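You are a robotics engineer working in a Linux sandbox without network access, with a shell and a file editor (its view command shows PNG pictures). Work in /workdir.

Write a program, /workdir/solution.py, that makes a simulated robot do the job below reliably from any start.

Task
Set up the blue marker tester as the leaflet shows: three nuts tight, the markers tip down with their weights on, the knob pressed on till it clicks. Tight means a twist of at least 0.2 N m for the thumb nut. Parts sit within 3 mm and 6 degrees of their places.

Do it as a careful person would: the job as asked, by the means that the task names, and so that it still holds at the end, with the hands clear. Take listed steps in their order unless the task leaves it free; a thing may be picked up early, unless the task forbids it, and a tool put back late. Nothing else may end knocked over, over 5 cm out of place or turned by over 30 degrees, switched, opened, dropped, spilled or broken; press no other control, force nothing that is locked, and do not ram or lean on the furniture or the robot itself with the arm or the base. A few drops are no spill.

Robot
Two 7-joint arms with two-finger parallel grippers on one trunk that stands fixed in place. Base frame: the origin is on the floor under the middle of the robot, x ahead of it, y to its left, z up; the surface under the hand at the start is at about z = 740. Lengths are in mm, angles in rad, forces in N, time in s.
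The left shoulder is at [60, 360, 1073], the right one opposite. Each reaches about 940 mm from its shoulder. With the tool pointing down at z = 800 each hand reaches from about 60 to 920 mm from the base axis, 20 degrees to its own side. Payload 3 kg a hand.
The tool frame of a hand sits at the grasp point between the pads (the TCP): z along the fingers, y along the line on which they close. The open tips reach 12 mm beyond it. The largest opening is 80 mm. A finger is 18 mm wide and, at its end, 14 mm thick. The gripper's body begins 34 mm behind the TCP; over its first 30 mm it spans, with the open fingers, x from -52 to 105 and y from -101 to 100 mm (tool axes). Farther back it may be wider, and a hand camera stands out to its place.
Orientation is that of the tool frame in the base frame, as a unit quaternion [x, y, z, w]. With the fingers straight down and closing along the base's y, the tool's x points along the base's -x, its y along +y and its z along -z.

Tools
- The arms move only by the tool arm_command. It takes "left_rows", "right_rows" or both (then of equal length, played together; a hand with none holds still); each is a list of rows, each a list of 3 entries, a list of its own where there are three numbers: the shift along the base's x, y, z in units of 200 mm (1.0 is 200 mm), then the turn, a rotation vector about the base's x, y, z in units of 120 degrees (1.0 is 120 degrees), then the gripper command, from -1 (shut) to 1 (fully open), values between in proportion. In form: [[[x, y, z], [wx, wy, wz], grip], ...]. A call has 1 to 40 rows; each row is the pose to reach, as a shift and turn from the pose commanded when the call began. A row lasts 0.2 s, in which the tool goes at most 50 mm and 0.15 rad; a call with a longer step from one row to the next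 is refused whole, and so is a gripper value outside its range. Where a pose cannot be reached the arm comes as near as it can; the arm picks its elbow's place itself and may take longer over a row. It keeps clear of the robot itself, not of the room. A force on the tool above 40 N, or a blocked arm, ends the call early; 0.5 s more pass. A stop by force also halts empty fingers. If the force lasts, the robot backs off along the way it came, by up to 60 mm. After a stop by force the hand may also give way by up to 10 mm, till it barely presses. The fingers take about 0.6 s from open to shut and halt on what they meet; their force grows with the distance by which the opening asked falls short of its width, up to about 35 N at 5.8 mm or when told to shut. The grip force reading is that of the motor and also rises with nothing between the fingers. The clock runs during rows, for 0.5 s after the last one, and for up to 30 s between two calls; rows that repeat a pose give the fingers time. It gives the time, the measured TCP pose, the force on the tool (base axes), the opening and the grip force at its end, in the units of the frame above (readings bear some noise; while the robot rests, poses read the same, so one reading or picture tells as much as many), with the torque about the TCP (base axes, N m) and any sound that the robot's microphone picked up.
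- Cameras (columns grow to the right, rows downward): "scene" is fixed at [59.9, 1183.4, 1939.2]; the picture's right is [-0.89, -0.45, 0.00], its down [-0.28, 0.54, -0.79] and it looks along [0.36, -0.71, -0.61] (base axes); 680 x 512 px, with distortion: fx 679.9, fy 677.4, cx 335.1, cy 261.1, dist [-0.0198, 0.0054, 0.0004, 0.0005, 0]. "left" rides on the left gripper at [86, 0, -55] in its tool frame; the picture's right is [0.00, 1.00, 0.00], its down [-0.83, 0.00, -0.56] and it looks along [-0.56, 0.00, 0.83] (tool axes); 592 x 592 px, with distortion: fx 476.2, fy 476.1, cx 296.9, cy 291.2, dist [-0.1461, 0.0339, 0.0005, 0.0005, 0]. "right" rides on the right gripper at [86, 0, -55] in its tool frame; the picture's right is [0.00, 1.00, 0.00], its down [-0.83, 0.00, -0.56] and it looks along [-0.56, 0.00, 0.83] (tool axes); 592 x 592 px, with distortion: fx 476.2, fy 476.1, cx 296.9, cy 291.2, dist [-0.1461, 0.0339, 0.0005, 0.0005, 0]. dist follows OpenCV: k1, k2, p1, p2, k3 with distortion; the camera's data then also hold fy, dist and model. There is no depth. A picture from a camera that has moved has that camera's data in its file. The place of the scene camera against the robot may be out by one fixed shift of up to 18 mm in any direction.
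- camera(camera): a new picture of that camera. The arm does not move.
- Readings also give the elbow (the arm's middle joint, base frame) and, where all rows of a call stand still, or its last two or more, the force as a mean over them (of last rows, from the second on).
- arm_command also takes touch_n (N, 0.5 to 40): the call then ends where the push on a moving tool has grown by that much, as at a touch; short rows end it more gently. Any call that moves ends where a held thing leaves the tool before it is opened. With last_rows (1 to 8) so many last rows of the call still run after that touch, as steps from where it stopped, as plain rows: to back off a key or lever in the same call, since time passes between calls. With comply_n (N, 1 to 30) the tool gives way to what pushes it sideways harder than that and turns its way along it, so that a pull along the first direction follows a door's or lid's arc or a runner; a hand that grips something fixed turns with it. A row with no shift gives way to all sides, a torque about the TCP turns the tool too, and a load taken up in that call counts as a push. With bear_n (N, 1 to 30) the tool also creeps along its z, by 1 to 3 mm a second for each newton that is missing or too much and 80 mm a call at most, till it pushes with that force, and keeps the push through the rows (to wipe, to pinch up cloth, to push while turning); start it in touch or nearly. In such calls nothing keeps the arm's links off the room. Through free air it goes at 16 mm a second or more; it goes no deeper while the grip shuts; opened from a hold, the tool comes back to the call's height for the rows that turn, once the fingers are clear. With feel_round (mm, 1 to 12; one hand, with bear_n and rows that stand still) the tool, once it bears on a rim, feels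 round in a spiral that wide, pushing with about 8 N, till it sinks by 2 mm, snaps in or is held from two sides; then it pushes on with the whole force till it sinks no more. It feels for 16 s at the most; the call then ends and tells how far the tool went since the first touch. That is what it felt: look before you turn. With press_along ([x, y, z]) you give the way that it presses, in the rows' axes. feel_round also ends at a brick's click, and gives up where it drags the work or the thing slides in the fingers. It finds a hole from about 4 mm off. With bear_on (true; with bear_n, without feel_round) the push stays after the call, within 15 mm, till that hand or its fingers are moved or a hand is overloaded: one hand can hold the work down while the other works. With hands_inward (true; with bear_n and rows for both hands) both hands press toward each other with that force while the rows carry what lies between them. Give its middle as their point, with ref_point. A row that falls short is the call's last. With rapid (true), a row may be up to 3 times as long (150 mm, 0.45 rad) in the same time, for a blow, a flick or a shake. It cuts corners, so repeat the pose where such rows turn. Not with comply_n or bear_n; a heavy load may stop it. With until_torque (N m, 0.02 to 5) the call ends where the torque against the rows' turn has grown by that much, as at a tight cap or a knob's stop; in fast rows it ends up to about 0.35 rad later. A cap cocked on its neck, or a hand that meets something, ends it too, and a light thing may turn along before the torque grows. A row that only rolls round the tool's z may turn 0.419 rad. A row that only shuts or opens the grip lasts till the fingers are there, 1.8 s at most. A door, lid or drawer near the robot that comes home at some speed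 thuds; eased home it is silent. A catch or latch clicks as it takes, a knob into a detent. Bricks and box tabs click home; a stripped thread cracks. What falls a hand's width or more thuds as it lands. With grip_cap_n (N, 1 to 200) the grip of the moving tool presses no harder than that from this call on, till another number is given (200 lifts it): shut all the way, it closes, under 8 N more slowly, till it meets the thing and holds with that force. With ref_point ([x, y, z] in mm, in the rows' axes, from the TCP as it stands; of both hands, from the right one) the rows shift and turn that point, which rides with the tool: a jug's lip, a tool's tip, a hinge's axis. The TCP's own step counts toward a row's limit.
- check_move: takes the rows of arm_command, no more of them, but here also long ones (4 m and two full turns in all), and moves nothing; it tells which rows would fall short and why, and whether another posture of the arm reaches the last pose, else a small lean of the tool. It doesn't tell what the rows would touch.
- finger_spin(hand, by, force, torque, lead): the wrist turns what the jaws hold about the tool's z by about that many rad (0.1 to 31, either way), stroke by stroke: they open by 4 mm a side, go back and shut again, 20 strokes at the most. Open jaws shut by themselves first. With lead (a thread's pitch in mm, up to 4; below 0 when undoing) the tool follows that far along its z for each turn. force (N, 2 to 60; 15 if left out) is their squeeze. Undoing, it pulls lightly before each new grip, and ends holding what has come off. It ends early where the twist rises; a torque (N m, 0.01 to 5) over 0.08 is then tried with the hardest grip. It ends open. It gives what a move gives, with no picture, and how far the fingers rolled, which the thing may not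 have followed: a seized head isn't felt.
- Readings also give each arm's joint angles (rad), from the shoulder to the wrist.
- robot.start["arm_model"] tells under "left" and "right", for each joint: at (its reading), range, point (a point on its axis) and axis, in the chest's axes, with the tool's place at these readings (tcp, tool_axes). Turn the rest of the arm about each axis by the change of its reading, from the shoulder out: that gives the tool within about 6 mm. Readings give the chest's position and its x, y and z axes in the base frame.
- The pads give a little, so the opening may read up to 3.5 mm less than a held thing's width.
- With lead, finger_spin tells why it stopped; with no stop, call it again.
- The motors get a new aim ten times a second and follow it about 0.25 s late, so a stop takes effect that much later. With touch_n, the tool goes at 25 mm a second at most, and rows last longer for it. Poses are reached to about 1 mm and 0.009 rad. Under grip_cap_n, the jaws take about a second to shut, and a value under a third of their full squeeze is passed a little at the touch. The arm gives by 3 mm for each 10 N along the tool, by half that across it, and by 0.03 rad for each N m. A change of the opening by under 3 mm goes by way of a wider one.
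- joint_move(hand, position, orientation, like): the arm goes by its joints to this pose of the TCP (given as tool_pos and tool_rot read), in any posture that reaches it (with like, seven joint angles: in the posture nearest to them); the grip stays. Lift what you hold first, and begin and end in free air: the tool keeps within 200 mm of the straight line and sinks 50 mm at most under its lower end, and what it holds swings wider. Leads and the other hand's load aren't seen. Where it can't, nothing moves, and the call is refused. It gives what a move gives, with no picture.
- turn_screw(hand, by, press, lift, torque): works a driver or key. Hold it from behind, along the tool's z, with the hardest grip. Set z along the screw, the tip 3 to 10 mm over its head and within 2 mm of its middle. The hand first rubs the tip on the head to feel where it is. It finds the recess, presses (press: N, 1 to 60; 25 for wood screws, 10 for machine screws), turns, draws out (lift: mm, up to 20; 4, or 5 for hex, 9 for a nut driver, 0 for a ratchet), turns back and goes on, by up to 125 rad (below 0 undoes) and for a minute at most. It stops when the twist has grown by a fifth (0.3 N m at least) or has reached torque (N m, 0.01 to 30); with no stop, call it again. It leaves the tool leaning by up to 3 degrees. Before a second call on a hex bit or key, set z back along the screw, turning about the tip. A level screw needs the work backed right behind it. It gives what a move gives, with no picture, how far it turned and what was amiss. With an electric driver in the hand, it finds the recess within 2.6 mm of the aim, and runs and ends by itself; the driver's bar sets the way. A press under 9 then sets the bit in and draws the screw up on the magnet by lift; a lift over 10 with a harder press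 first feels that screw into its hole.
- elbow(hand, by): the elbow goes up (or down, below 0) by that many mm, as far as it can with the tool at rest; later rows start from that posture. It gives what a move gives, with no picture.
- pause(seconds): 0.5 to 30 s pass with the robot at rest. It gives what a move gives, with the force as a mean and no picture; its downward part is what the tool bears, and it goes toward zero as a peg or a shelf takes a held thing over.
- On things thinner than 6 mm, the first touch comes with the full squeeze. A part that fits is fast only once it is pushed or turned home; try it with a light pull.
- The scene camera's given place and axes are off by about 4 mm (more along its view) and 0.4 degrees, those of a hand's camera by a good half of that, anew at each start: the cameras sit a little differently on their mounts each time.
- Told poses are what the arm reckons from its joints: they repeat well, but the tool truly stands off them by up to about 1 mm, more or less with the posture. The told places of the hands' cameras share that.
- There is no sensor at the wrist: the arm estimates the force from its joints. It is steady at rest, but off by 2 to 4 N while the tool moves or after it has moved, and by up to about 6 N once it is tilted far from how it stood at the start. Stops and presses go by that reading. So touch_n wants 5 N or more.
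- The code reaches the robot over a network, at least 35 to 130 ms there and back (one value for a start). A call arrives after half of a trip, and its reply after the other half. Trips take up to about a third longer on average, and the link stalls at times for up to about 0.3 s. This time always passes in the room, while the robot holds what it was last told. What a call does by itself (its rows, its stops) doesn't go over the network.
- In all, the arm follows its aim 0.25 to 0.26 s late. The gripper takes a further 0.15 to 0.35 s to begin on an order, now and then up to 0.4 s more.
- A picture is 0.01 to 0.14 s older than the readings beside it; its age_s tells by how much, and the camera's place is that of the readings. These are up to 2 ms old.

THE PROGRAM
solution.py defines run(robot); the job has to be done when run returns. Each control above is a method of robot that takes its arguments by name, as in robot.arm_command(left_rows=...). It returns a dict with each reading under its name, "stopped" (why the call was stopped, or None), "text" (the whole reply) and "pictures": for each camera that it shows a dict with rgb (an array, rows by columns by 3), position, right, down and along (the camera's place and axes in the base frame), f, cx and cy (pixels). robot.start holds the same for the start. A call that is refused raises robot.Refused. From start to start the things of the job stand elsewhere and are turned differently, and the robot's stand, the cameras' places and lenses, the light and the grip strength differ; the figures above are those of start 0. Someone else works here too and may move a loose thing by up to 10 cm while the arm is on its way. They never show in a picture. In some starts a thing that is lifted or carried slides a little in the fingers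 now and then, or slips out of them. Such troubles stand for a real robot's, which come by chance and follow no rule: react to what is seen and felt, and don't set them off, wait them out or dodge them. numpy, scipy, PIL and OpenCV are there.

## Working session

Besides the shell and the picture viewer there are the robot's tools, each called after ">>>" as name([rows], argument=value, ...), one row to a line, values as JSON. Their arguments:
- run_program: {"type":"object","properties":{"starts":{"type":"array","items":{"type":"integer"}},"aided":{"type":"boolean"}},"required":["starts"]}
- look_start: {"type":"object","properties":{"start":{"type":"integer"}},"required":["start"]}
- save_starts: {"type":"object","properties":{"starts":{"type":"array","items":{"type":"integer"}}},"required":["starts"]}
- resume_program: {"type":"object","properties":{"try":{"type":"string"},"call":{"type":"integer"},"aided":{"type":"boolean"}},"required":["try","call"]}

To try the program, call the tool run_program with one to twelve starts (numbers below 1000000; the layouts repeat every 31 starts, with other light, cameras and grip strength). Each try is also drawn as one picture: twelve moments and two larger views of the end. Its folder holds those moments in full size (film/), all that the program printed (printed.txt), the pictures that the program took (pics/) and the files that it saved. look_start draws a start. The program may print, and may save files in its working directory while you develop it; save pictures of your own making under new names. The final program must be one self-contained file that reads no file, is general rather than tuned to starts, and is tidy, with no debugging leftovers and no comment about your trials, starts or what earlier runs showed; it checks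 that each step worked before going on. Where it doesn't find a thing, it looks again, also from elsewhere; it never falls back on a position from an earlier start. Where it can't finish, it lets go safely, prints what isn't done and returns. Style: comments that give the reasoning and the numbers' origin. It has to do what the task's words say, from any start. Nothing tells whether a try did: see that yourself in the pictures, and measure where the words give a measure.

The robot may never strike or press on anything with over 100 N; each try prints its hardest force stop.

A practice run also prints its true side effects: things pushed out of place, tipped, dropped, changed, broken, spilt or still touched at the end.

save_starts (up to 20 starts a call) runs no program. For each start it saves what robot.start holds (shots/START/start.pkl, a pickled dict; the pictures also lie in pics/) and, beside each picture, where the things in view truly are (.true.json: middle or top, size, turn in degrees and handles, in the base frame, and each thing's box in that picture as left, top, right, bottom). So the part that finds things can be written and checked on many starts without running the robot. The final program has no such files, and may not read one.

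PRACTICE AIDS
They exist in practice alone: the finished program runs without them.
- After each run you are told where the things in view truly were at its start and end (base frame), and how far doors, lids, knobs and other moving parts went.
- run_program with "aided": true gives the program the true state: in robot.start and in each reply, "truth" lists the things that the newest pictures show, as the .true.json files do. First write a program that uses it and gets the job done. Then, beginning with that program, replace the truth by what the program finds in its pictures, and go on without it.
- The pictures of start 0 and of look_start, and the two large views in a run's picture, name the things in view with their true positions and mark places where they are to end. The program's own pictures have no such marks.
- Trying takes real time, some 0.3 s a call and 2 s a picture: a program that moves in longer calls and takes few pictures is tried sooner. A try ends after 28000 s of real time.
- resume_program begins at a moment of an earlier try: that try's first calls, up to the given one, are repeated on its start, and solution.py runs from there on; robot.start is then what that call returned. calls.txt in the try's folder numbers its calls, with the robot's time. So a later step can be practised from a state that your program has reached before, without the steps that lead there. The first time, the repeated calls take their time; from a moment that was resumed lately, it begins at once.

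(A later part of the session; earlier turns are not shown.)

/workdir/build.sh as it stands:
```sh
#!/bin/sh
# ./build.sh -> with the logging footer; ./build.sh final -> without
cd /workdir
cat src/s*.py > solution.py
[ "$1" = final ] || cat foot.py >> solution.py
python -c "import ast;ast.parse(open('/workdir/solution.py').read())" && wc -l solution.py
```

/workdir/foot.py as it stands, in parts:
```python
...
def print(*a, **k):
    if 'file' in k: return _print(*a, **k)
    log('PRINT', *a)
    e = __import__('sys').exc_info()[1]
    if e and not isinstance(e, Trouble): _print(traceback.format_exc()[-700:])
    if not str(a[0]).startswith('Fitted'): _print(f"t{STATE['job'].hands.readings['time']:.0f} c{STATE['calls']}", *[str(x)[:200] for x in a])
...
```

```bash
cd /workdir && cat src/s8_scene.py
```

```text
# ---------------------------------------------------------------- the scene

MOVABLE = MARKER, PILLAR, DISC, BAR, *SMALL_KINDS  # those that are the most trouble to move come first
DEAR = 14  # the price of a move above which it is better to set the part down elsewhere first


class Scene:
    """What is known about the things on the table, and what can be done with them."""

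    def __init__(self):
        self.things, self.ghosts, self.ground, self.tester = [], [], BARE_TABLE, None

    def without(self, *gone):
        return [thing for thing in self.things if thing not in gone]

    def less(self, *gone):
        """The scene as it would be without some things."""
        other = copy.copy(self)
        other.things = self.without(*gone)
        return other

    def relief(self, *gone):
        return Relief(self.ground, self.without(*gone))

    def room(self, *gone):
        return Room(self.relief(*gone))

    def loose(self, *kinds):
        return [thing for thing in self.things if thing.kind in kinds and not thing.fitted]

    def missing(self, *kinds):
        return [kind for kind in kinds for _ in range(kind.count - sum(thing.kind is kind for thing in self.things))]

    def goal(self, step):
        return self.tester.pose @ Pose([*step.at, step.seat])

    def place(self, step):
        """The goal, or for what stands in a guide, the goal as the bar's play has moved it."""
        goal = self.goal(step)
        if step.mate is TESTER:
            return goal
        bar = next(thing for thing in self.things if thing.kind is BAR)
        return goal.shifted((bar.pose([0, step.at[1], 0]) - goal.p) * [1, 1, 0])

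    def tip_offset(self, step, pose):
        """From the middle of a step's guide to the tip of a marker in this pose."""
        return (pose(MARKER.bottom * UP) - self.place(step).p) * [1, 1, 0]

    # ---- seeing

    def take_stock(self, views, steps):
        """Keeps what still lies where it lay, and looks for the rest: the large things by their footprints,
        pillars and markers on the board, a part that has fallen at the places of these steps, and then anywhere."""
        first = not self.tester
        if first:
            self.tester = Thing(TESTER, find_flat(TESTER, views, *blue_maps(views), range(-45, 45, 5))[0], fitted=True)
            self.things = [self.tester]
        else:
            steady(views, [self.tester, *self.loose(BOARD)], self.relief())
        for thing in self.loose(BOARD, *MOVABLE):
            pose = self.find_again(thing, views)
            if not pose or thing.kind is MARKER and not self.stands_out(thing, pose, views):
                self.things.remove(thing)
            elif not agree(thing.kind, pose, thing.pose, 2):
                thing.pose = pose
        covered, bare = mat_maps(views)
        for kind in self.missing(BOARD, DISC, BAR):
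            self.find_large(kind, views, covered, bare)
        if first:
            steady(views, self.things, self.relief())
            for thing in self.things:
                thing.pose = fit(thing.kind.shape, thing.pose, views, FLAT, cover=self.relief(thing))[0]
            self.ground = foreign_ground(covered, bare, self.relief(), self.tester.pose)
        guesses = [Thing(kind, board.pose @ Pose([*at, height])) for board in self.loose(BOARD)
                   for kind, places, height in ((PILLAR, PILLAR_PEGS, 35), (MARKER, RACK_HOLES, 70)) for at in places]
        guesses += [Thing(step.kind, self.goal(step), lodged=True) for step in steps if step.kind in LARGE_KINDS]
        self.find_at(views, guesses, strict=True)
        for kind in self.missing(*LARGE_KINDS):
            if pose := find_fallen(kind, views, self.things, self.ground):
                self.things.append(Thing(kind, pose))
        self.things += find_parts(views, self.things, self.ground, self.missing(*SMALL_KINDS), self.ghosts)
        self.find_at(views, guesses + [ghost for ghost in self.ghosts if ghost.lodged], strict=False)
        self.name_colours(views)

    def find_large(self, kind, views, covered, bare):
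        known = self.relief()
        free = known.heights == TABLE
        yaws = {BOARD: range(-180, 180, 4), DISC: [0], BAR: range(0, 180, 4)}[kind]
        pose, score = find_flat(kind, views, covered * free, np.maximum(bare, 0.7 * ~free).astype(np.float32), yaws, known)
        if score > SEEN:
            self.things.append(Thing(kind, pose))

    def find_at(self, views, guesses, strict):
        """Takes up those of the guessed things that the views show and that are still missing."""
        fits = [(guess, *self.refit(guess, views)) for guess in guesses if self.missing(guess.kind) and self.vacant(guess)]
        for guess, pose, score in sorted(fits, key=lambda entry: -entry[2]):
            if score > SEEN and self.missing(guess.kind) and self.vacant(guess) and (not strict or self.stands_out(guess, pose, views)):
                self.things.append(Thing(guess.kind, pose, lodged=guess.lodged))

    def stands_out(self, thing, pose, views):
        """Whether a thing shows by edges that no other accounts for. The rims of an empty hole would else pass for a marker."""
        return Site(views, pose.p, self.without(thing), self.relief(thing), thing.kind.size + 25).merit(thing.kind, pose) > 0

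    def vacant(self, guess):
        return all(np.linalg.norm(guess.pose.p - thing.pose.p) > 14 for thing in self.things if thing.kind is guess.kind)

    def name_colours(self, views):
        """There is one marker of each colour; those without a name get the names that suit them best."""
        markers = [marker for marker in self.loose(MARKER) if not marker.colour]
        shares = [colour_shares(views, marker.pose, self.relief(marker)) for marker in markers]
        names = itertools.permutations({'black', 'blue', 'red'} - {thing.colour for thing in self.things}, len(markers))
        for marker, name in zip(markers, max(names, key=lambda order: sum(map(dict.get, shares, order)))):
            marker.colour = name

    def refit(self, thing, views):
        """The fit of a thing from the pose that it should have, and its score."""
        kind, cover = thing.kind, self.relief(thing)
        if thing.lodged:
            doubt = [3, 3, 0.2, 2, 2, 0] if kind is WEIGHT else [1, 1, 3, 2, 2, 0.5]
        elif kind in (PILLAR, MARKER) and thing.pose.tilt < 20:
            doubt = [3, 3, 0, 2, 2, 3]
        else:
            doubt = [3, 3, 2, 3, 3, 3] if leans(thing.pose) else [3, 3, 0, 0, 0, 3]
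        # Of a tall part the upper end is what shows, and what matters.
        focus = thing.pose([0, 0, max(kind.top - 20, 0) * (thing.pose.tilt < 20) * kind.turned])
        near = best_views(views, focus, cover) if len(views) > 2 and kind.turned else views
        density = 1.4 if len(views) > 2 else 2.2
        near = [view.closer(thing.pose.p, kind.size + 20, density) for view in near]
        fits = [(0, fit(kind.shape, thing.pose, near, doubt, (12, *WIDE), cover))]
        if fits[0][1][1] < 0.5 and thing.pose.tilt < 20 and (kind is MARKER or kind is WEIGHT and thing.lodged):
            # A marker may lean to any side in its hole, and takes its weight along.
            depth, slants = (30, (4, 8)) if kind is MARKER else (132, (2.6,))
            for slant, yaw in itertools.product(slants, range(0, 360, 60)):
                R = turn(about_z(yaw) @ [np.radians(slant), 0, 0])
                start = Pose(thing.pose(-depth * UP), R) @ Pose(depth * UP)
                fits.append((0.1, fit(kind.shape, start, near, doubt, WIDE, cover)))
        return max(fits, key=lambda entry: entry[1][1] - entry[0])[1]

    def find_again(self, thing, views, reach=9):
        """Where the views show a thing that was known before, or None if it isn't there."""
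        if thing.lodged or thing.kind not in SMALL_KINDS and not thing.rolls:
            pose, score = self.refit(thing, views)
            return pose if score > SEEN else None
        site = Site(views, thing.pose.p, self.without(thing), self.relief(thing), thing.kind.size + 13 + reach)
        worth, pose = site.identify(thing.kind, reach, thing.pose) if site.views else (0, None)
        return pose if worth > LIKELY else None

    def drift(self, view, cover, tilt=0):
        """The arm's reckoning is off by up to 1 mm, by its posture. This gives the shift from the map to
        where the tester and the parts that sit snugly on it are for the arm as it stands."""
        anchors = [thing for thing in self.things if thing.fitted and thing.kind in (TESTER, KNOB, DISC, NUT, PILLAR)]
        centre = self.tester.pose.p
        return fit(Group(anchors, centre), Pose(centre), [view], [1.2, 1.2, 0.5 + 2 * tilt, tilt, tilt, 0.2], (12, *WIDE),
                   cover)[0] @ Pose(-centre)

    def sight(self, step, view, held):
        """A step's place, and the middle of the mouth that leads to it, as this view shows them."""
        drift = self.drift(view, self.relief(held))
        mouth = self.place(step).at_height(self.tester.pose.p[2] + step.mouth).p
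        mate = min((thing for thing in self.things if thing.fitted and thing.kind is step.mate),
                   key=lambda thing: np.linalg.norm(thing.pose.p - mouth))
        play = 2 if step.mate is MARKER else 0.8
        seen = fit(mate.kind.shape, drift @ mate.pose, [view.closer(drift(mouth), 24, 2.5)], [play, play, 0.2, 0, 0, 0],
                   WIDE, self.relief(mate, held))[0]
        mouth = seen(mate.kind.top * UP if mate.kind.turned else mate.pose.inverse()(mouth))
        place = drift @ self.place(step)
        off = (mouth - place.p) * [1, 1, 0]
        if step.mate is TESTER:
            return place.shifted(off), mouth
        # A marker leans as far as it can. Pushed further, its tip would be levered away, so a weight comes down
        # nearer to the middle by its own play.
        return place, mouth - 0.7 * unit(off) * (step.mate is MARKER)

    def true_up(self, view):
        """Between tips and weights a camera's tilt of 0.3 degrees counts, so this trues the view to the tester."""
        cover = Group(thing for thing in self.things if thing.lodged and thing.kind in (BAR, BUSH, MARKER, WEIGHT))
        view.camera = self.drift(view, cover, tilt=0.3).inverse() @ view.camera

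    def screens(self, thing):
        """What may hide a part on the tester."""
        return Group(other for other in self.without(thing) if other.lodged)

    def sight_tip(self, step, view, marker):
        """How far the tip of a held marker is off the guide's middle: nothing if the tip is hidden, and
        None if the marker isn't in its bush at all."""
        self.true_up(view)
        place, cover = self.place(step), self.screens(marker)
        pose, score = fit(MARKER.shape, place, [view.closer(place(MARKER.bottom * UP), 30, 2.5)], [1.5, 1.5, 0.1, 0.3, 0.3, 0],
                          WIDE, cover)
        if score > SEEN:
            return self.tip_offset(step, pose)
        whole = view.closer(place.p, MARKER.size + 20, 2.2)
        return np.zeros(3) if fit(MARKER.shape, place, [whole], [1.5, 1.5, 0.5, 1.5, 1.5, 0], (12, *WIDE), cover)[1] > SEEN else None

    def gauge(self, views):
        """Finds where the parts that have play stand within it. Gives those that aren't seen."""
        doubts = {DISC: [0.4, 0.4, 0.2, 0, 0, 0], BAR: [0.6, 0.6, 0.2, 0, 0, 0.3], MARKER: [2, 2, 0.2, 2, 2, 0],
                  WEIGHT: [3, 3, 0.3, 2, 2, 0]}
        unseen = []
        for view in views:
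            self.true_up(view)
        for kind, doubt in doubts.items():
            for thing in (thing for thing in self.things if thing.fitted and thing.kind is kind):
                near = [view.closer(thing.pose.p, kind.size + 20, 2.2) for view in views]
                pose, score = fit(kind.shape, thing.pose, near, doubt, (12, *WIDE), self.screens(thing))
                if score > SEEN:
                    thing.pose = pose
                else:
                    unseen.append(thing)
        return unseen

    # ---- planning

    def parts_for(self, step):
        """Those nearest to the tester come first, since it grows round them. One that blocks the place has to be it."""
        parts = sorted((thing for thing in self.loose(step.kind) if thing.colour == step.colour),
                       key=lambda thing: np.linalg.norm((thing.pose.p - self.tester.pose.p)[:2]))
        return [thing for thing in parts if np.linalg.norm(thing.pose.p - self.goal(step).p) < 14] or parts

    def riders(self, thing):
        """The parts that lie or lean on a thing."""
        top = grown(Relief(BARE_TABLE, [thing]).heights, 1.5)
        found = []
        for other in self.loose(*MOVABLE):
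            points = other.skin()
            below = top[cell_of(points)]
            aloft = leans(other.pose) or points[:, 2].min() > TABLE + 3
            if aloft and other.pose.p[2] > thing.pose.p[2] - 3 * (not leans(thing.pose)) and other is not thing and np.any(
                    (below > TABLE) & (np.abs(points[:, 2] - below) < 2.5)):
                found.append(other)
        return found

    def choose(self, step):
        """A part for the step and the plan that takes it straight to its place; None for what there isn't."""
        offers = []
        for thing in self.parts_for(step):
            goal, rise = self.goal(step).shifted(step.left_over * UP), step.depth + 30
            rests = tip_in_view(goal, rise) if step.kind is MARKER else seated_at(step.kind, goal, rise)
            plan = None if self.riders(thing) else plan_move(self.room(thing), thing, rests)
            if plan and (plan.price < DEAR or thing.moves):
                return thing, plan
            aside = self.plan_aside(thing)
            if plan and not (aside and aside.price + 8 < plan.price):
                offers.append((plan.price, thing, plan))
            else:
                offers.append((aside.price + 8 if aside else 99, thing, None))
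        return min(offers, key=lambda offer: offer[0])[1:] if offers else (None, None)

    def plan_aside(self, thing, *gone, waiting=()):
        """The plan that sets a thing down on a bare place, were those others gone."""
        if any(rider not in gone for rider in self.riders(thing)):
            return None
        room = self.room(thing, *gone)
        return plan_move(room, thing, self.rests(room, thing, waiting))

    def rests(self, room, thing, waiting=()):
        """Round each part that waits for this one to be moved, as much is kept free as the disc would cover.
        A part that was set down twice already gets another place than the one it has."""
        goal, others = self.tester.pose.p, self.without(thing) if thing.moves < 2 else self.things
        relief = Relief(self.ground, others + [Thing(DISC, Pose(other.pose.p)) for other in waiting])
        return on_table(room, thing, free_spots(relief, thing.kind, thing.pose.p, goal), goal)

    def parking_place(self, arm):
        """Where a hand can best set down what it holds. An upright marker can only go back to its rack."""
        kind, room, bound, best = arm.thing.kind, self.room(arm.thing), 99, arm.source
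        for extra, ps, Rs, rise in self.rests(room, arm.thing)(arm.grasp) if kind is not MARKER or best.tilt > 20 else ():
            bound, place, _ = room.cheapest(arm.side, ps, Rs, extra + posture_prices(arm.side, ps, Rs, rise),
                                            arm.grasp.width, [arm.grasp.width + RELEASE], bound)
            best = place @ arm.grasp.tool.inverse() if place else best
        return best

    def neighbours(self, thing):
        return [other for kind in MOVABLE for other in self.loose(kind) if other is not thing
                and np.linalg.norm(other.pose.p - thing.pose.p) < other.kind.size + 130]

    def next_aside(self, thing, waiting=()):
        """What has to be set aside next so that this thing can be, with its plan; None if there is no way."""
        plan = self.plan_aside(thing, waiting=waiting)
        if plan and (plan.price < 2 * DEAR or thing.rolls and plan.picking < DEAR):
            return thing, plan
        gone = [other for other in self.neighbours(thing) if other not in waiting]
        freest = self.plan_aside(thing, *gone) if len(waiting) < 3 else None
        for other in list(gone) if freest else ():
            trial = self.plan_aside(thing, *(rest for rest in gone if rest is not other))
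            if trial and trial.price < max(1.5 * DEAR, freest.price + 4):
                gone.remove(other)
        for other in gone[::-1] if freest else ():
            found = self.next_aside(other, (*waiting, thing))
            if found:
                return found
        return (thing, plan) if plan else None

    def choose_rake(self, thing, markers):
        """One of the markers and the plan to take it, such that it can rake this thing out; None if there is no way.
        The hand leans outward for reach, with its camera on top."""
        if not (thing.kind in SMALL_KINDS or thing.rolls) or self.riders(thing):
            return None
        sides = sorted(SIDES, key=lambda side: side != nearer_side(thing.pose.p))
        markers = sorted(markers, key=lambda marker: np.linalg.norm(marker.pose.p - thing.pose.p))
        for side, pitch, marker in itertools.product(sides, (37, 20), markers):
            stay = seated_at(MARKER, marker.pose, 60)
            plan = plan_move(self.room(marker), marker,
                             lambda grasp: stay(grasp) * bool(grasp.pitch == pitch and grasp.tool.p[2] > 50), [side])
            if plan and Rake(self.relief(thing, marker), side, plan.grasp.tool.inverse(), thing).plan():
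                return marker, plan
        return None

    def urgent(self, steps):
        """Goes through the steps in thought, and gives the parts that had better be set aside at once:
        they won't go straight to their places, and will be harder to get at when they are due."""
        future, found = self, []
        for step in steps:
            thing, plan = future.choose(step)
            if thing and not plan:
                now, then = self.plan_aside(thing), future.plan_aside(thing)
                if not then or now and now.price + 1 < then.price:
                    found.append(thing)
            future = future.less(thing)
            future.things.append(Thing(step.kind, self.goal(step), fitted=True))
        return found


def leans(pose):
    return abs(pose.tilt - 90 * round(pose.tilt / 90)) > 4


def change(kind, old, new):
    """The least motion that takes a part from one pose to another that looks the same as new."""
    if kind.turned:
        R = swing(old.axis, new.axis * (-1 if kind.two_ended and new.axis @ old.axis < 0 else 1))
    else:
        R = min((new.R @ about_z(a) @ old.R.T for a in (0, 180)), key=lambda R: -np.trace(R))
    return Pose(new.p, R) @ Pose(-old.p)


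def agree(kind, one, other, mm, degrees=10):
    return (np.linalg.norm(one.p - other.p) < mm
            and np.degrees(np.linalg.norm(turn_vector(change(kind, one, other).R))) < degrees)
```

```bash
cd /workdir && export OMP_NUM_THREADS=1 && ./build.sh final && python -c "
import solution; print('ok', solution.run)" && python -m pyflakes solution.py 2>&1 | head; awk 'length>140' solution.py | wc -l; cp solution.py bak/final_1452.py; rm -rf bak/src_1452; cp -r src bak/src_1452; grep -n "grips(" solution.py; grep -n "Grasp(" solution.py
```

```text
2531 solution.py
ok <function run at 0x7f381b9905e0>
python3.13: No module named pyflakes
0
1625:        if self.thing and ('left the tool' in (stop or '') or not self.grips(self.grasp.width)):
1632:    def grips(self, width):
2294:        if not arm.grips(plan.grasp.width):
2502:        if not arm.grips(NUT.width):
1263:                found.append(Grasp(across @ tool, pitch, price, kind.width))
1269:            found.append(Grasp(Pose(R @ [aside, 0, -over], R), 90, 2 + (over + abs(aside) + abs(askew)) / 2, high - low))
```

>>> run_program(starts=[320,321,322,323])

```text
start 320: the program ran to its end; ended at 1147 s after 526 calls; force stops 0; side effects: none; picture: runs/049_start320/film.png
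truly, at the start (base frame, mm): thrust ring middle [628.0, -46.0, 745.0], turned 167.0 degrees; test disc middle [738.0, -322.0, 750.0], turned -142.0 degrees; pillar middle [770.0, 116.0, 785.0], turned -90.0 degrees; pillar middle [770.0, 70.0, 785.0], turned -90.0 degrees; bridge bar middle [517.0, -242.0, 745.0], turned -61.0 degrees; guide bush middle [529.0, -49.0, 755.0], turned -102.0 degrees; test marker middle [820.0, 68.0, 820.0], turned -90.0 degrees; load weight middle [844.0, 206.0, 754.0], turned -18.0 degrees; guide bush middle [729.0, 204.0, 755.0], turned -79.0 degrees; test marker middle [820.0, 22.0, 820.0], turned -90.0 degrees; load weight middle [432.0, 8.0, 754.0], turned -76.0 degrees; guide bush middle [652.0, 194.0, 755.0], turned -151.0 degrees; test marker middle [818.0, 116.0, 820.0], turned -90.0 degrees; load weight middle [502.0, -317.0, 753.0], turned 133.0 degrees; thumb nut middle [552.0, 224.0, 747.0], turned 106.0 degrees; thumb nut middle [497.0, 36.0, 747.0], turned 79.0 degrees
truly, at the end (base frame, mm): test disc middle [750.0, -141.0, 800.0], turned -135.0 degrees; pillar middle [792.0, -228.0, 815.0], turned 1.0 degrees; bridge bar middle [792.0, -140.0, 855.0], turned -90.0 degrees; load weight middle [791.0, -141.0, 928.0], turned -48.0 degrees; test marker middle [792.0, -140.0, 862.0], turned -68.0 degrees; test marker middle [792.0, -181.0, 862.0], turned -60.0 degrees; load weight middle [792.0, -183.0, 928.0], turned 103.0 degrees; thumb nut middle [792.0, -228.0, 867.0], turned 36.0 degrees; thumb nut middle [750.0, -140.0, 817.0], turned 21.0 degrees; speed knob middle [692.0, -222.0, 789.0], turned -100.0 degrees; ink core middle [640.0, -504.0, 794.0], turned -90.0 degrees; marker barrel middle [640.0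, -552.0, 790.0], turned -90.0 degrees; ink core middle [690.0, -504.0, 794.0], turned -90.0 degrees; wiper tray middle [635.0, 540.0, 755.0], turned -90.0 degrees; marker barrel middle [690.0, -552.0, 790.0], turned -90.0 degrees; ink core middle [740.0, -504.0, 794.0], turned -90.0 degrees
Looking again: the knob is not where it was.
Fitted the knob.
Fitted the thrust ring.
Fitted the disc.
Fitted the nut on the spindle.
Fitted the left pillar.
Fitted the right pillar.
Fitted the bar.
Fitted the left nut.
Fitted the right nut.
Fitted the left bush.
Fitted the middle bush.
Fitted the right bush.
Fitted the black marker.
Fitted the blue marker.
Fitted the red marker.
Fitted the left weight.
Fitted the middle weight.
Fitted the right weight.
The tester is set up.

start 321: the program ran to its end; ended at 1236 s after 621 calls; force stops 0; side effects: none; picture: runs/049_start321/film.png
truly, at the start (base frame, mm): thrust ring middle [856.0, 108.0, 745.0], turned -22.0 degrees; test disc middle [714.0, -442.0, 750.0], turned -95.0 degrees; pillar middle [720.0, 66.0, 785.0], turned -90.0 degrees; pillar middle [720.0, 20.0, 785.0], turned -90.0 degrees; bridge bar middle [560.0, -190.0, 745.0], turned -90.0 degrees; guide bush middle [650.0, 36.0, 765.0], turned 137.0 degrees; test marker middle [770.0, 18.0, 820.0], turned -90.0 degrees; load weight middle [546.0, 26.0, 764.0], turned -153.0 degrees; guide bush middle [502.0, -305.0, 755.0], turned 109.0 degrees; test marker middle [770.0, -28.0, 820.0], turned -90.0 degrees; load weight middle [799.0, 194.0, 754.0], turned -46.0 degrees; guide bush middle [500.0, -119.0, 755.0], turned 142.0 degrees; test marker middle [768.0, 66.0, 820.0], turned -90.0 degrees; load weight middle [602.0, -154.0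, 754.0], turned -53.0 degrees; thumb nut middle [440.0, -129.0, 747.0], turned 1.0 degrees; thumb nut middle [487.0, -176.0, 747.0], turned 178.0 degrees
truly, at the end (base frame, mm): test disc middle [700.0, -190.0, 800.0], turned 19.0 degrees; pillar middle [742.0, -278.0, 815.0], turned -165.0 degrees; pillar middle [742.0, -102.0, 815.0], turned 165.0 degrees; bridge bar middle [742.0, -190.0, 855.0], turned -90.0 degrees; guide bush middle [742.0, -230.0, 859.0], turned 133.0 degrees; test marker middle [742.0, -150.0, 862.0], turned -120.0 degrees; load weight middle [741.0, -190.0, 928.0], turned 147.0 degrees; guide bush middle [742.0, -190.0, 859.0], turned 150.0 degrees; test marker middle [742.0, -190.0, 862.0], turned -151.0 degrees; load weight middle [743.0, -232.0, 928.0], turned 180.0 degrees; guide bush middle [742.0, -150.0, 859.0], turned 129.0 degrees; test marker middle [742.0, -231.0, 862.0], turned -76.0 degrees; load weight middle [740.0, -152.0, 928.0], turned -14.0 degrees; thumb nut middle [742.0, -278.0, 867.0], turned -28.0 degrees; thumb nut middle [700.0, -190.0, 817.0], turned 140.0 degrees; thumb nut middle [742.0, -102.0, 867.0], turned 66.0 degrees
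Fitted the knob.
Fitted the thrust ring.
Looking again: the disc slipped out of the right hand.
Fitted the disc.
Fitted the nut on the spindle.
Fitted the left pillar.
Fitted the right pillar.
Fitted the bar.
Fitted the left nut.
Fitted the right nut.
Fitted the left bush.
Fitted the middle bush.
Fitted the right bush.
Fitted the black marker.
Fitted the blue marker.
Fitted the red marker.
Fitted the left weight.
Fitted the middle weight.
Fitted the right weight.
Fitted the left weight.
Fitted the right weight.
Fitted the left weight.
Fitted the right weight.
Fitted the left weight.
The tester is set up.

start 322: the program ran to its end; ended at 1328 s after 612 calls; force stops 0; side effects: none; picture: runs/049_start322/film.png
truly, at the start (base frame, mm): thrust ring middle [612.0, 44.0, 745.0], turned 76.0 degrees; test disc middle [704.0, -259.0, 750.0], turned 75.0 degrees; pillar middle [770.0, 216.0, 785.0], turned -90.0 degrees; pillar middle [770.0, 170.0, 785.0], turned -90.0 degrees; bridge bar middle [557.0, -79.0, 745.0], turned 36.0 degrees; guide bush middle [825.0, 284.0, 755.0], turned 173.0 degrees; test marker middle [820.0, 168.0, 820.0], turned -90.0 degrees; load weight middle [562.0, 12.0, 754.0], turned 98.0 degrees; guide bush middle [629.0, -111.0, 755.0], turned -151.0 degrees; test marker middle [820.0, 122.0, 820.0], turned -90.0 degrees; load weight middle [519.0, 104.0, 754.0], turned 170.0 degrees; guide bush middle [665.0, 270.0, 753.0], turned 0.0 degrees; test marker middle [818.0, 216.0, 820.0], turned -90.0 degrees; load weight middle [845.0, 75.0, 754.0], turned -41.0 degrees; thumb nut middle [477.0, 204.0, 747.0], turned 71.0 degrees; thumb nut middle [702.0, 114.0, 757.0], turned -5.0 degrees
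truly, at the end (base frame, mm): test disc middle [750.0, -40.0, 800.0], turned 91.0 degrees; pillar middle [792.0, -128.0, 815.0], turned -77.0 degrees; pillar middle [792.0, 48.0, 815.0], turned 162.0 degrees; bridge bar middle [792.0, -39.0, 855.0], turned 90.0 degrees; guide bush middle [792.0, -39.0, 859.0], turned 165.0 degrees; test marker middle [792.0, 0.0, 862.0], turned -15.0 degrees; load weight middle [791.0, -2.0, 928.0], turned 121.0 degrees; guide bush middle [792.0, 0.0, 859.0], turned -166.0 degrees; test marker middle [791.0, -39.0, 862.0], turned -52.0 degrees; load weight middle [790.0, -40.0, 928.0], turned 156.0 degrees; guide bush middle [792.0, -80.0, 859.0], turned 12.0 degrees; test marker middle [792.0, -80.0, 862.0], turned -44.0 degrees; load weight middle [791.0, -82.0, 928.0], turned -31.0 degrees; thumb nut middle [792.0, 48.0, 867.0], turned 65.0 degrees; thumb nut middle [750.0, -40.0, 817.0], turned -48.0 degrees; thumb nut middle [792.0, -128.0, 867.0], turned 172.0 degrees
Fitted the knob.
Looking again: the ring slipped out of the right hand.
Fitted the thrust ring.
Fitted the disc.
Fitted the nut on the spindle.
Fitted the left pillar.
Fitted the right pillar.
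Fitted the bar.
Fitted the left nut.
Fitted the right nut.
Fitted the left bush.
Fitted the middle bush.
Fitted the right bush.
Fitted the black marker.
Fitted the blue marker.
Fitted the red marker.
Fitted the left weight.
Fitted the middle weight.
Fitted the right weight.
Fitted the middle weight.
Fitted the middle weight.
The tester is set up.

start 323: the program ran to its end; ended at 1671 s after 828 calls; force stops 0; side effects: none; picture: runs/049_start323/film.png
truly, at the start (base frame, mm): thrust ring middle [482.0, -5.0, 745.0], turned 91.0 degrees; test disc middle [704.0, -371.0, 750.0], turned -93.0 degrees; pillar middle [720.0, 116.0, 785.0], turned -90.0 degrees; pillar middle [720.0, 70.0, 785.0], turned -90.0 degrees; bridge bar middle [560.0, -140.0, 745.0], turned -90.0 degrees; guide bush middle [897.0, 115.0, 755.0], turned -56.0 degrees; test marker middle [770.0, 69.0, 820.0], turned -90.0 degrees; load weight middle [604.0, -58.0, 754.0], turned 102.0 degrees; guide bush middle [574.0, -114.0, 765.0], turned 51.0 degrees; test marker middle [770.0, 23.0, 820.0], turned -90.0 degrees; load weight middle [548.0, 66.0, 764.0], turned 121.0 degrees; guide bush middle [707.0, -10.0, 761.0], turned 29.0 degrees; test marker middle [768.0, 116.0, 820.0], turned -90.0 degrees; load weight middle [668.0, 199.0, 754.0], turned 135.0 degrees; thumb nut middle [485.0, -87.0, 747.0], turned -21.0 degrees; thumb nut middle [585.0, -298.0, 747.0], turned -162.0 degrees
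truly, at the end (base frame, mm): test disc middle [700.0, -140.0, 800.0], turned -62.0 degrees; pillar middle [742.0, -227.0, 815.0], turned -172.0 degrees; pillar middle [742.0, -52.0, 815.0], turned 162.0 degrees; bridge bar middle [742.0, -139.0, 855.0], turned -90.0 degrees; guide bush middle [743.0, -139.0, 859.0], turned -158.0 degrees; test marker middle [742.0, -100.0, 862.0], turned -98.0 degrees; load weight middle [742.0, -102.0, 928.0], turned 139.0 degrees; guide bush middle [742.0, -100.0, 859.0], turned 102.0 degrees; test marker middle [743.0, -139.0, 862.0], turned -104.0 degrees; load weight middle [744.0, -140.0, 928.0], turned 98.0 degrees; guide bush middle [742.0, -180.0, 859.0], turned -116.0 degrees; test marker middle [742.0, -180.0, 862.0], turned -74.0 degrees; load weight middle [743.0, -182.0, 928.0], turned -171.0 degrees; thumb nut middle [742.0, -52.0, 867.0], turned -60.0 degrees; thumb nut middle [700.0, -140.0, 817.0], turned -173.0 degrees; thumb nut middle [742.0, -228.0, 867.0], turned 66.0 degrees
Fitted the knob.
Fitted the thrust ring.
Fitted the disc.
Fitted the nut on the spindle.
Fitted the left pillar.
Fitted the right pillar.
Fitted the bar.
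Fitted the left nut.
Fitted the right nut.
Fitted the left bush.
Fitted the middle bush.
Looking again: the bush slipped out of the right hand.
Fitted the right bush.
Fitted the black marker.
Fitted the blue marker.
Fitted the red marker.
Fitted the left weight.
Fitted the middle weight.
Fitted the right weight.
Fitted the black marker.
Fitted the left weight.
Fitted the right weight.
Fitted the left weight.
Fitted the right weight.
Fitted the left weight.
Fitted the right weight.
Fitted the left weight.
Fitted the left weight.
Fitted the left weight.
The tester is set up.
```

```bash
cd /workdir && for d in runs/048_* runs/049_*; do echo $d $(stat -c '%y' $d/film.png | cut -c12-19) first $(ls -tr --time-style=full-iso -l $d/pics | sed -n 2p | awk '{print $7}' | cut -c1-8) last $(ls -t --time-style=full-iso -l $d/pics | sed -n 2p | awk '{print $7}' | cut -c1-8) npics $(ls $d/pics/*.png | wc -l) calls $(wc -l < $d/calls.txt); done; uptime
```

```text
runs/048_start285 00:00:00 first 00:00:00 last 00:00:00 npics 130 calls 592
runs/048_start293 00:00:00 first 00:00:00 last 00:00:00 npics 113 calls 528
runs/048_start297 00:00:00 first 00:00:00 last 00:00:00 npics 172 calls 749
runs/048_start299 00:00:00 first 00:00:00 last 00:00:00 npics 220 calls 487
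runs/048_start302 00:00:00 first 00:00:00 last 00:00:00 npics 151 calls 613
runs/048_start303 00:00:00 first 00:00:00 last 00:00:00 npics 125 calls 535
runs/048_start306 00:00:00 first 00:00:00 last 00:00:00 npics 263 calls 731
runs/048_start307 00:00:00 first 00:00:00 last 00:00:00 npics 152 calls 649
runs/048_start309 00:00:00 first 00:00:00 last 00:00:00 npics 130 calls 609
runs/048_start310 00:00:00 first 00:00:00 last 00:00:00 npics 100 calls 490
runs/048_start314 00:00:00 first 00:00:00 last 00:00:00 npics 123 calls 522
runs/048_start319 00:00:00 first 00:00:00 last 00:00:00 npics 111 calls 513
runs/049_start320 00:00:00 first 00:00:00 last 00:00:00 npics 121 calls 526
runs/049_start321 00:00:00 first 00:00:00 last 00:00:00 npics 143 calls 621
runs/049_start322 00:00:00 first 00:00:00 last 00:00:00 npics 134 calls 612
runs/049_start323 00:00:00 first 00:00:00 last 00:00:00 npics 189 calls 828
 15:37:12 up 21:40,  0 users,  load average: 0.12, 0.13, 0.18
```

```bash
cd /workdir && for d in runs/048_start285 runs/048_start306 runs/048_start319 runs/049_* runs/047_* runs/046_start254; do echo $d $(stat -c '%z | %w' $d | cut -c12-19,37-58) film $(stat -c '%z' $d/film.png | cut -c12-19) $(stat -c '%z' $d/printed.txt | cut -c12-19); done; ls runs/049_start320; tail -3 runs/049_start323/calls.txt | cut -c1-200; ls -la --time-style=full-iso /tmp | tail -20 | cut -c1-140; ls -d runs/04[0-9]_* | cut -d_ -f1 | uniq -c
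```

```text
runs/048_start285 14:25:16| 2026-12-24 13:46:08. film 14:25:15 14:24:18
runs/048_start306 14:31:23| 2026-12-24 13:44:18. film 14:31:23 14:30:33
runs/048_start319 14:19:11| 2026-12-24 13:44:14. film 14:19:07 14:18:21
runs/049_start320 15:22:49| 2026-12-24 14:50:33. film 15:22:49 15:21:28
runs/049_start321 15:25:41| 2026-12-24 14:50:32. film 15:25:41 15:24:35
runs/049_start322 15:28:28| 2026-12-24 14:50:32. film 15:28:28 15:27:28
runs/049_start323 15:36:44| 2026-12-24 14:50:29. film 15:36:44 15:35:42
runs/047_start254 13:41:59| 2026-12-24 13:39:34. film 13:41:59 13:41:42
runs/046_start254 12:55:17| 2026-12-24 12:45:29. film 12:55:17 12:54:43
calls.txt
film
film.png
pics
printed.txt
solution.py
826 1665.1 s arm_command
827 1665.1 s camera
828 1670.6 s arm_command
-rw-r--r--  1 agent agent 1603667 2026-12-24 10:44:57.639314060 +0000 sc129.pkl
-rw-r--r--  1 agent agent 1603658 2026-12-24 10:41:21.283004413 +0000 sc130.pkl
-rw-r--r--  1 agent agent 1603664 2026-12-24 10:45:09.362240777 +0000 sc132.pkl
-rw-r--r--  1 agent agent 1603679 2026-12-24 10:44:34.845838711 +0000 sc134.pkl
-rw-r--r--  1 agent agent 1603658 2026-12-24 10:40:48.918927199 +0000 sc135.pkl
-rw-r--r--  1 agent agent 1603667 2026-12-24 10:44:50.496701461 +0000 sc141.pkl
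-rw-r--r--  1 agent agent 1603658 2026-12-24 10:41:26.806576623 +0000 sc143.pkl
-rw-r--r--  1 agent agent     642 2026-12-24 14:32:10.244713331 +0000 sheet.py
-rw-r--r--  1 agent agent     657 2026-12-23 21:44:28.935533719 +0000 show.py
-rw-r--r--  1 agent agent  303560 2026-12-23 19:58:34.667819899 +0000 small.pkl
-rw-r--r--  1 agent agent    1474 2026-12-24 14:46:13.300739397 +0000 t1.py
-rw-r--r--  1 agent agent    1041 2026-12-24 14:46:44.348740357 +0000 ta.txt
-rw-r--r--  1 agent agent    1090 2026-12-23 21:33:56.191996802 +0000 top.txt
-rw-r--r--  1 agent agent     383 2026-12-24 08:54:12.350537766 +0000 v1.py
-rw-r--r--  1 agent agent     813 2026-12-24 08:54:33.313259440 +0000 v2.py
-rw-r--r--  1 agent agent    1211 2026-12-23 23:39:06.420022484 +0000 w.py
-rw-r--r--  1 agent agent     809 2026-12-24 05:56:31.010095180 +0000 w1.py
-rw-r--r--  1 agent agent    1430 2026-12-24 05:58:03.454614678 +0000 w2.py
-rw-r--r--  1 agent agent     698 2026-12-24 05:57:53.148993017 +0000 w3.py
-rw-r--r--  1 agent agent    1491 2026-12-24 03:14:50.708629233 +0000 watch.py
     12 runs/040
     12 runs/041
      1 runs/042
      1 runs/043
      1 runs/044
     12 runs/045
     12 runs/046
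      1 runs/047
     12 runs/048
      4 runs/049
```

```bash
cd /tmp/bash_jobs.* && ls -ltr --time-style=full-iso | awk '{print $7}' | cut -c1-8 | awk -F: 'NF==3{t=$1*3600+$2*60+$3; if(p && t-p>420) print prev, "->", $0, int((t-p)/60) " min"; p=t; prev=$0}' | tail -25; cat /sys/fs/cgroup/cpu.stat 2>/dev/null | head; cat /sys/fs/cgroup/cpu.max 2>/dev/null; nproc
```

```text
00:03:23 -> 15:37:28 934 min
2
```

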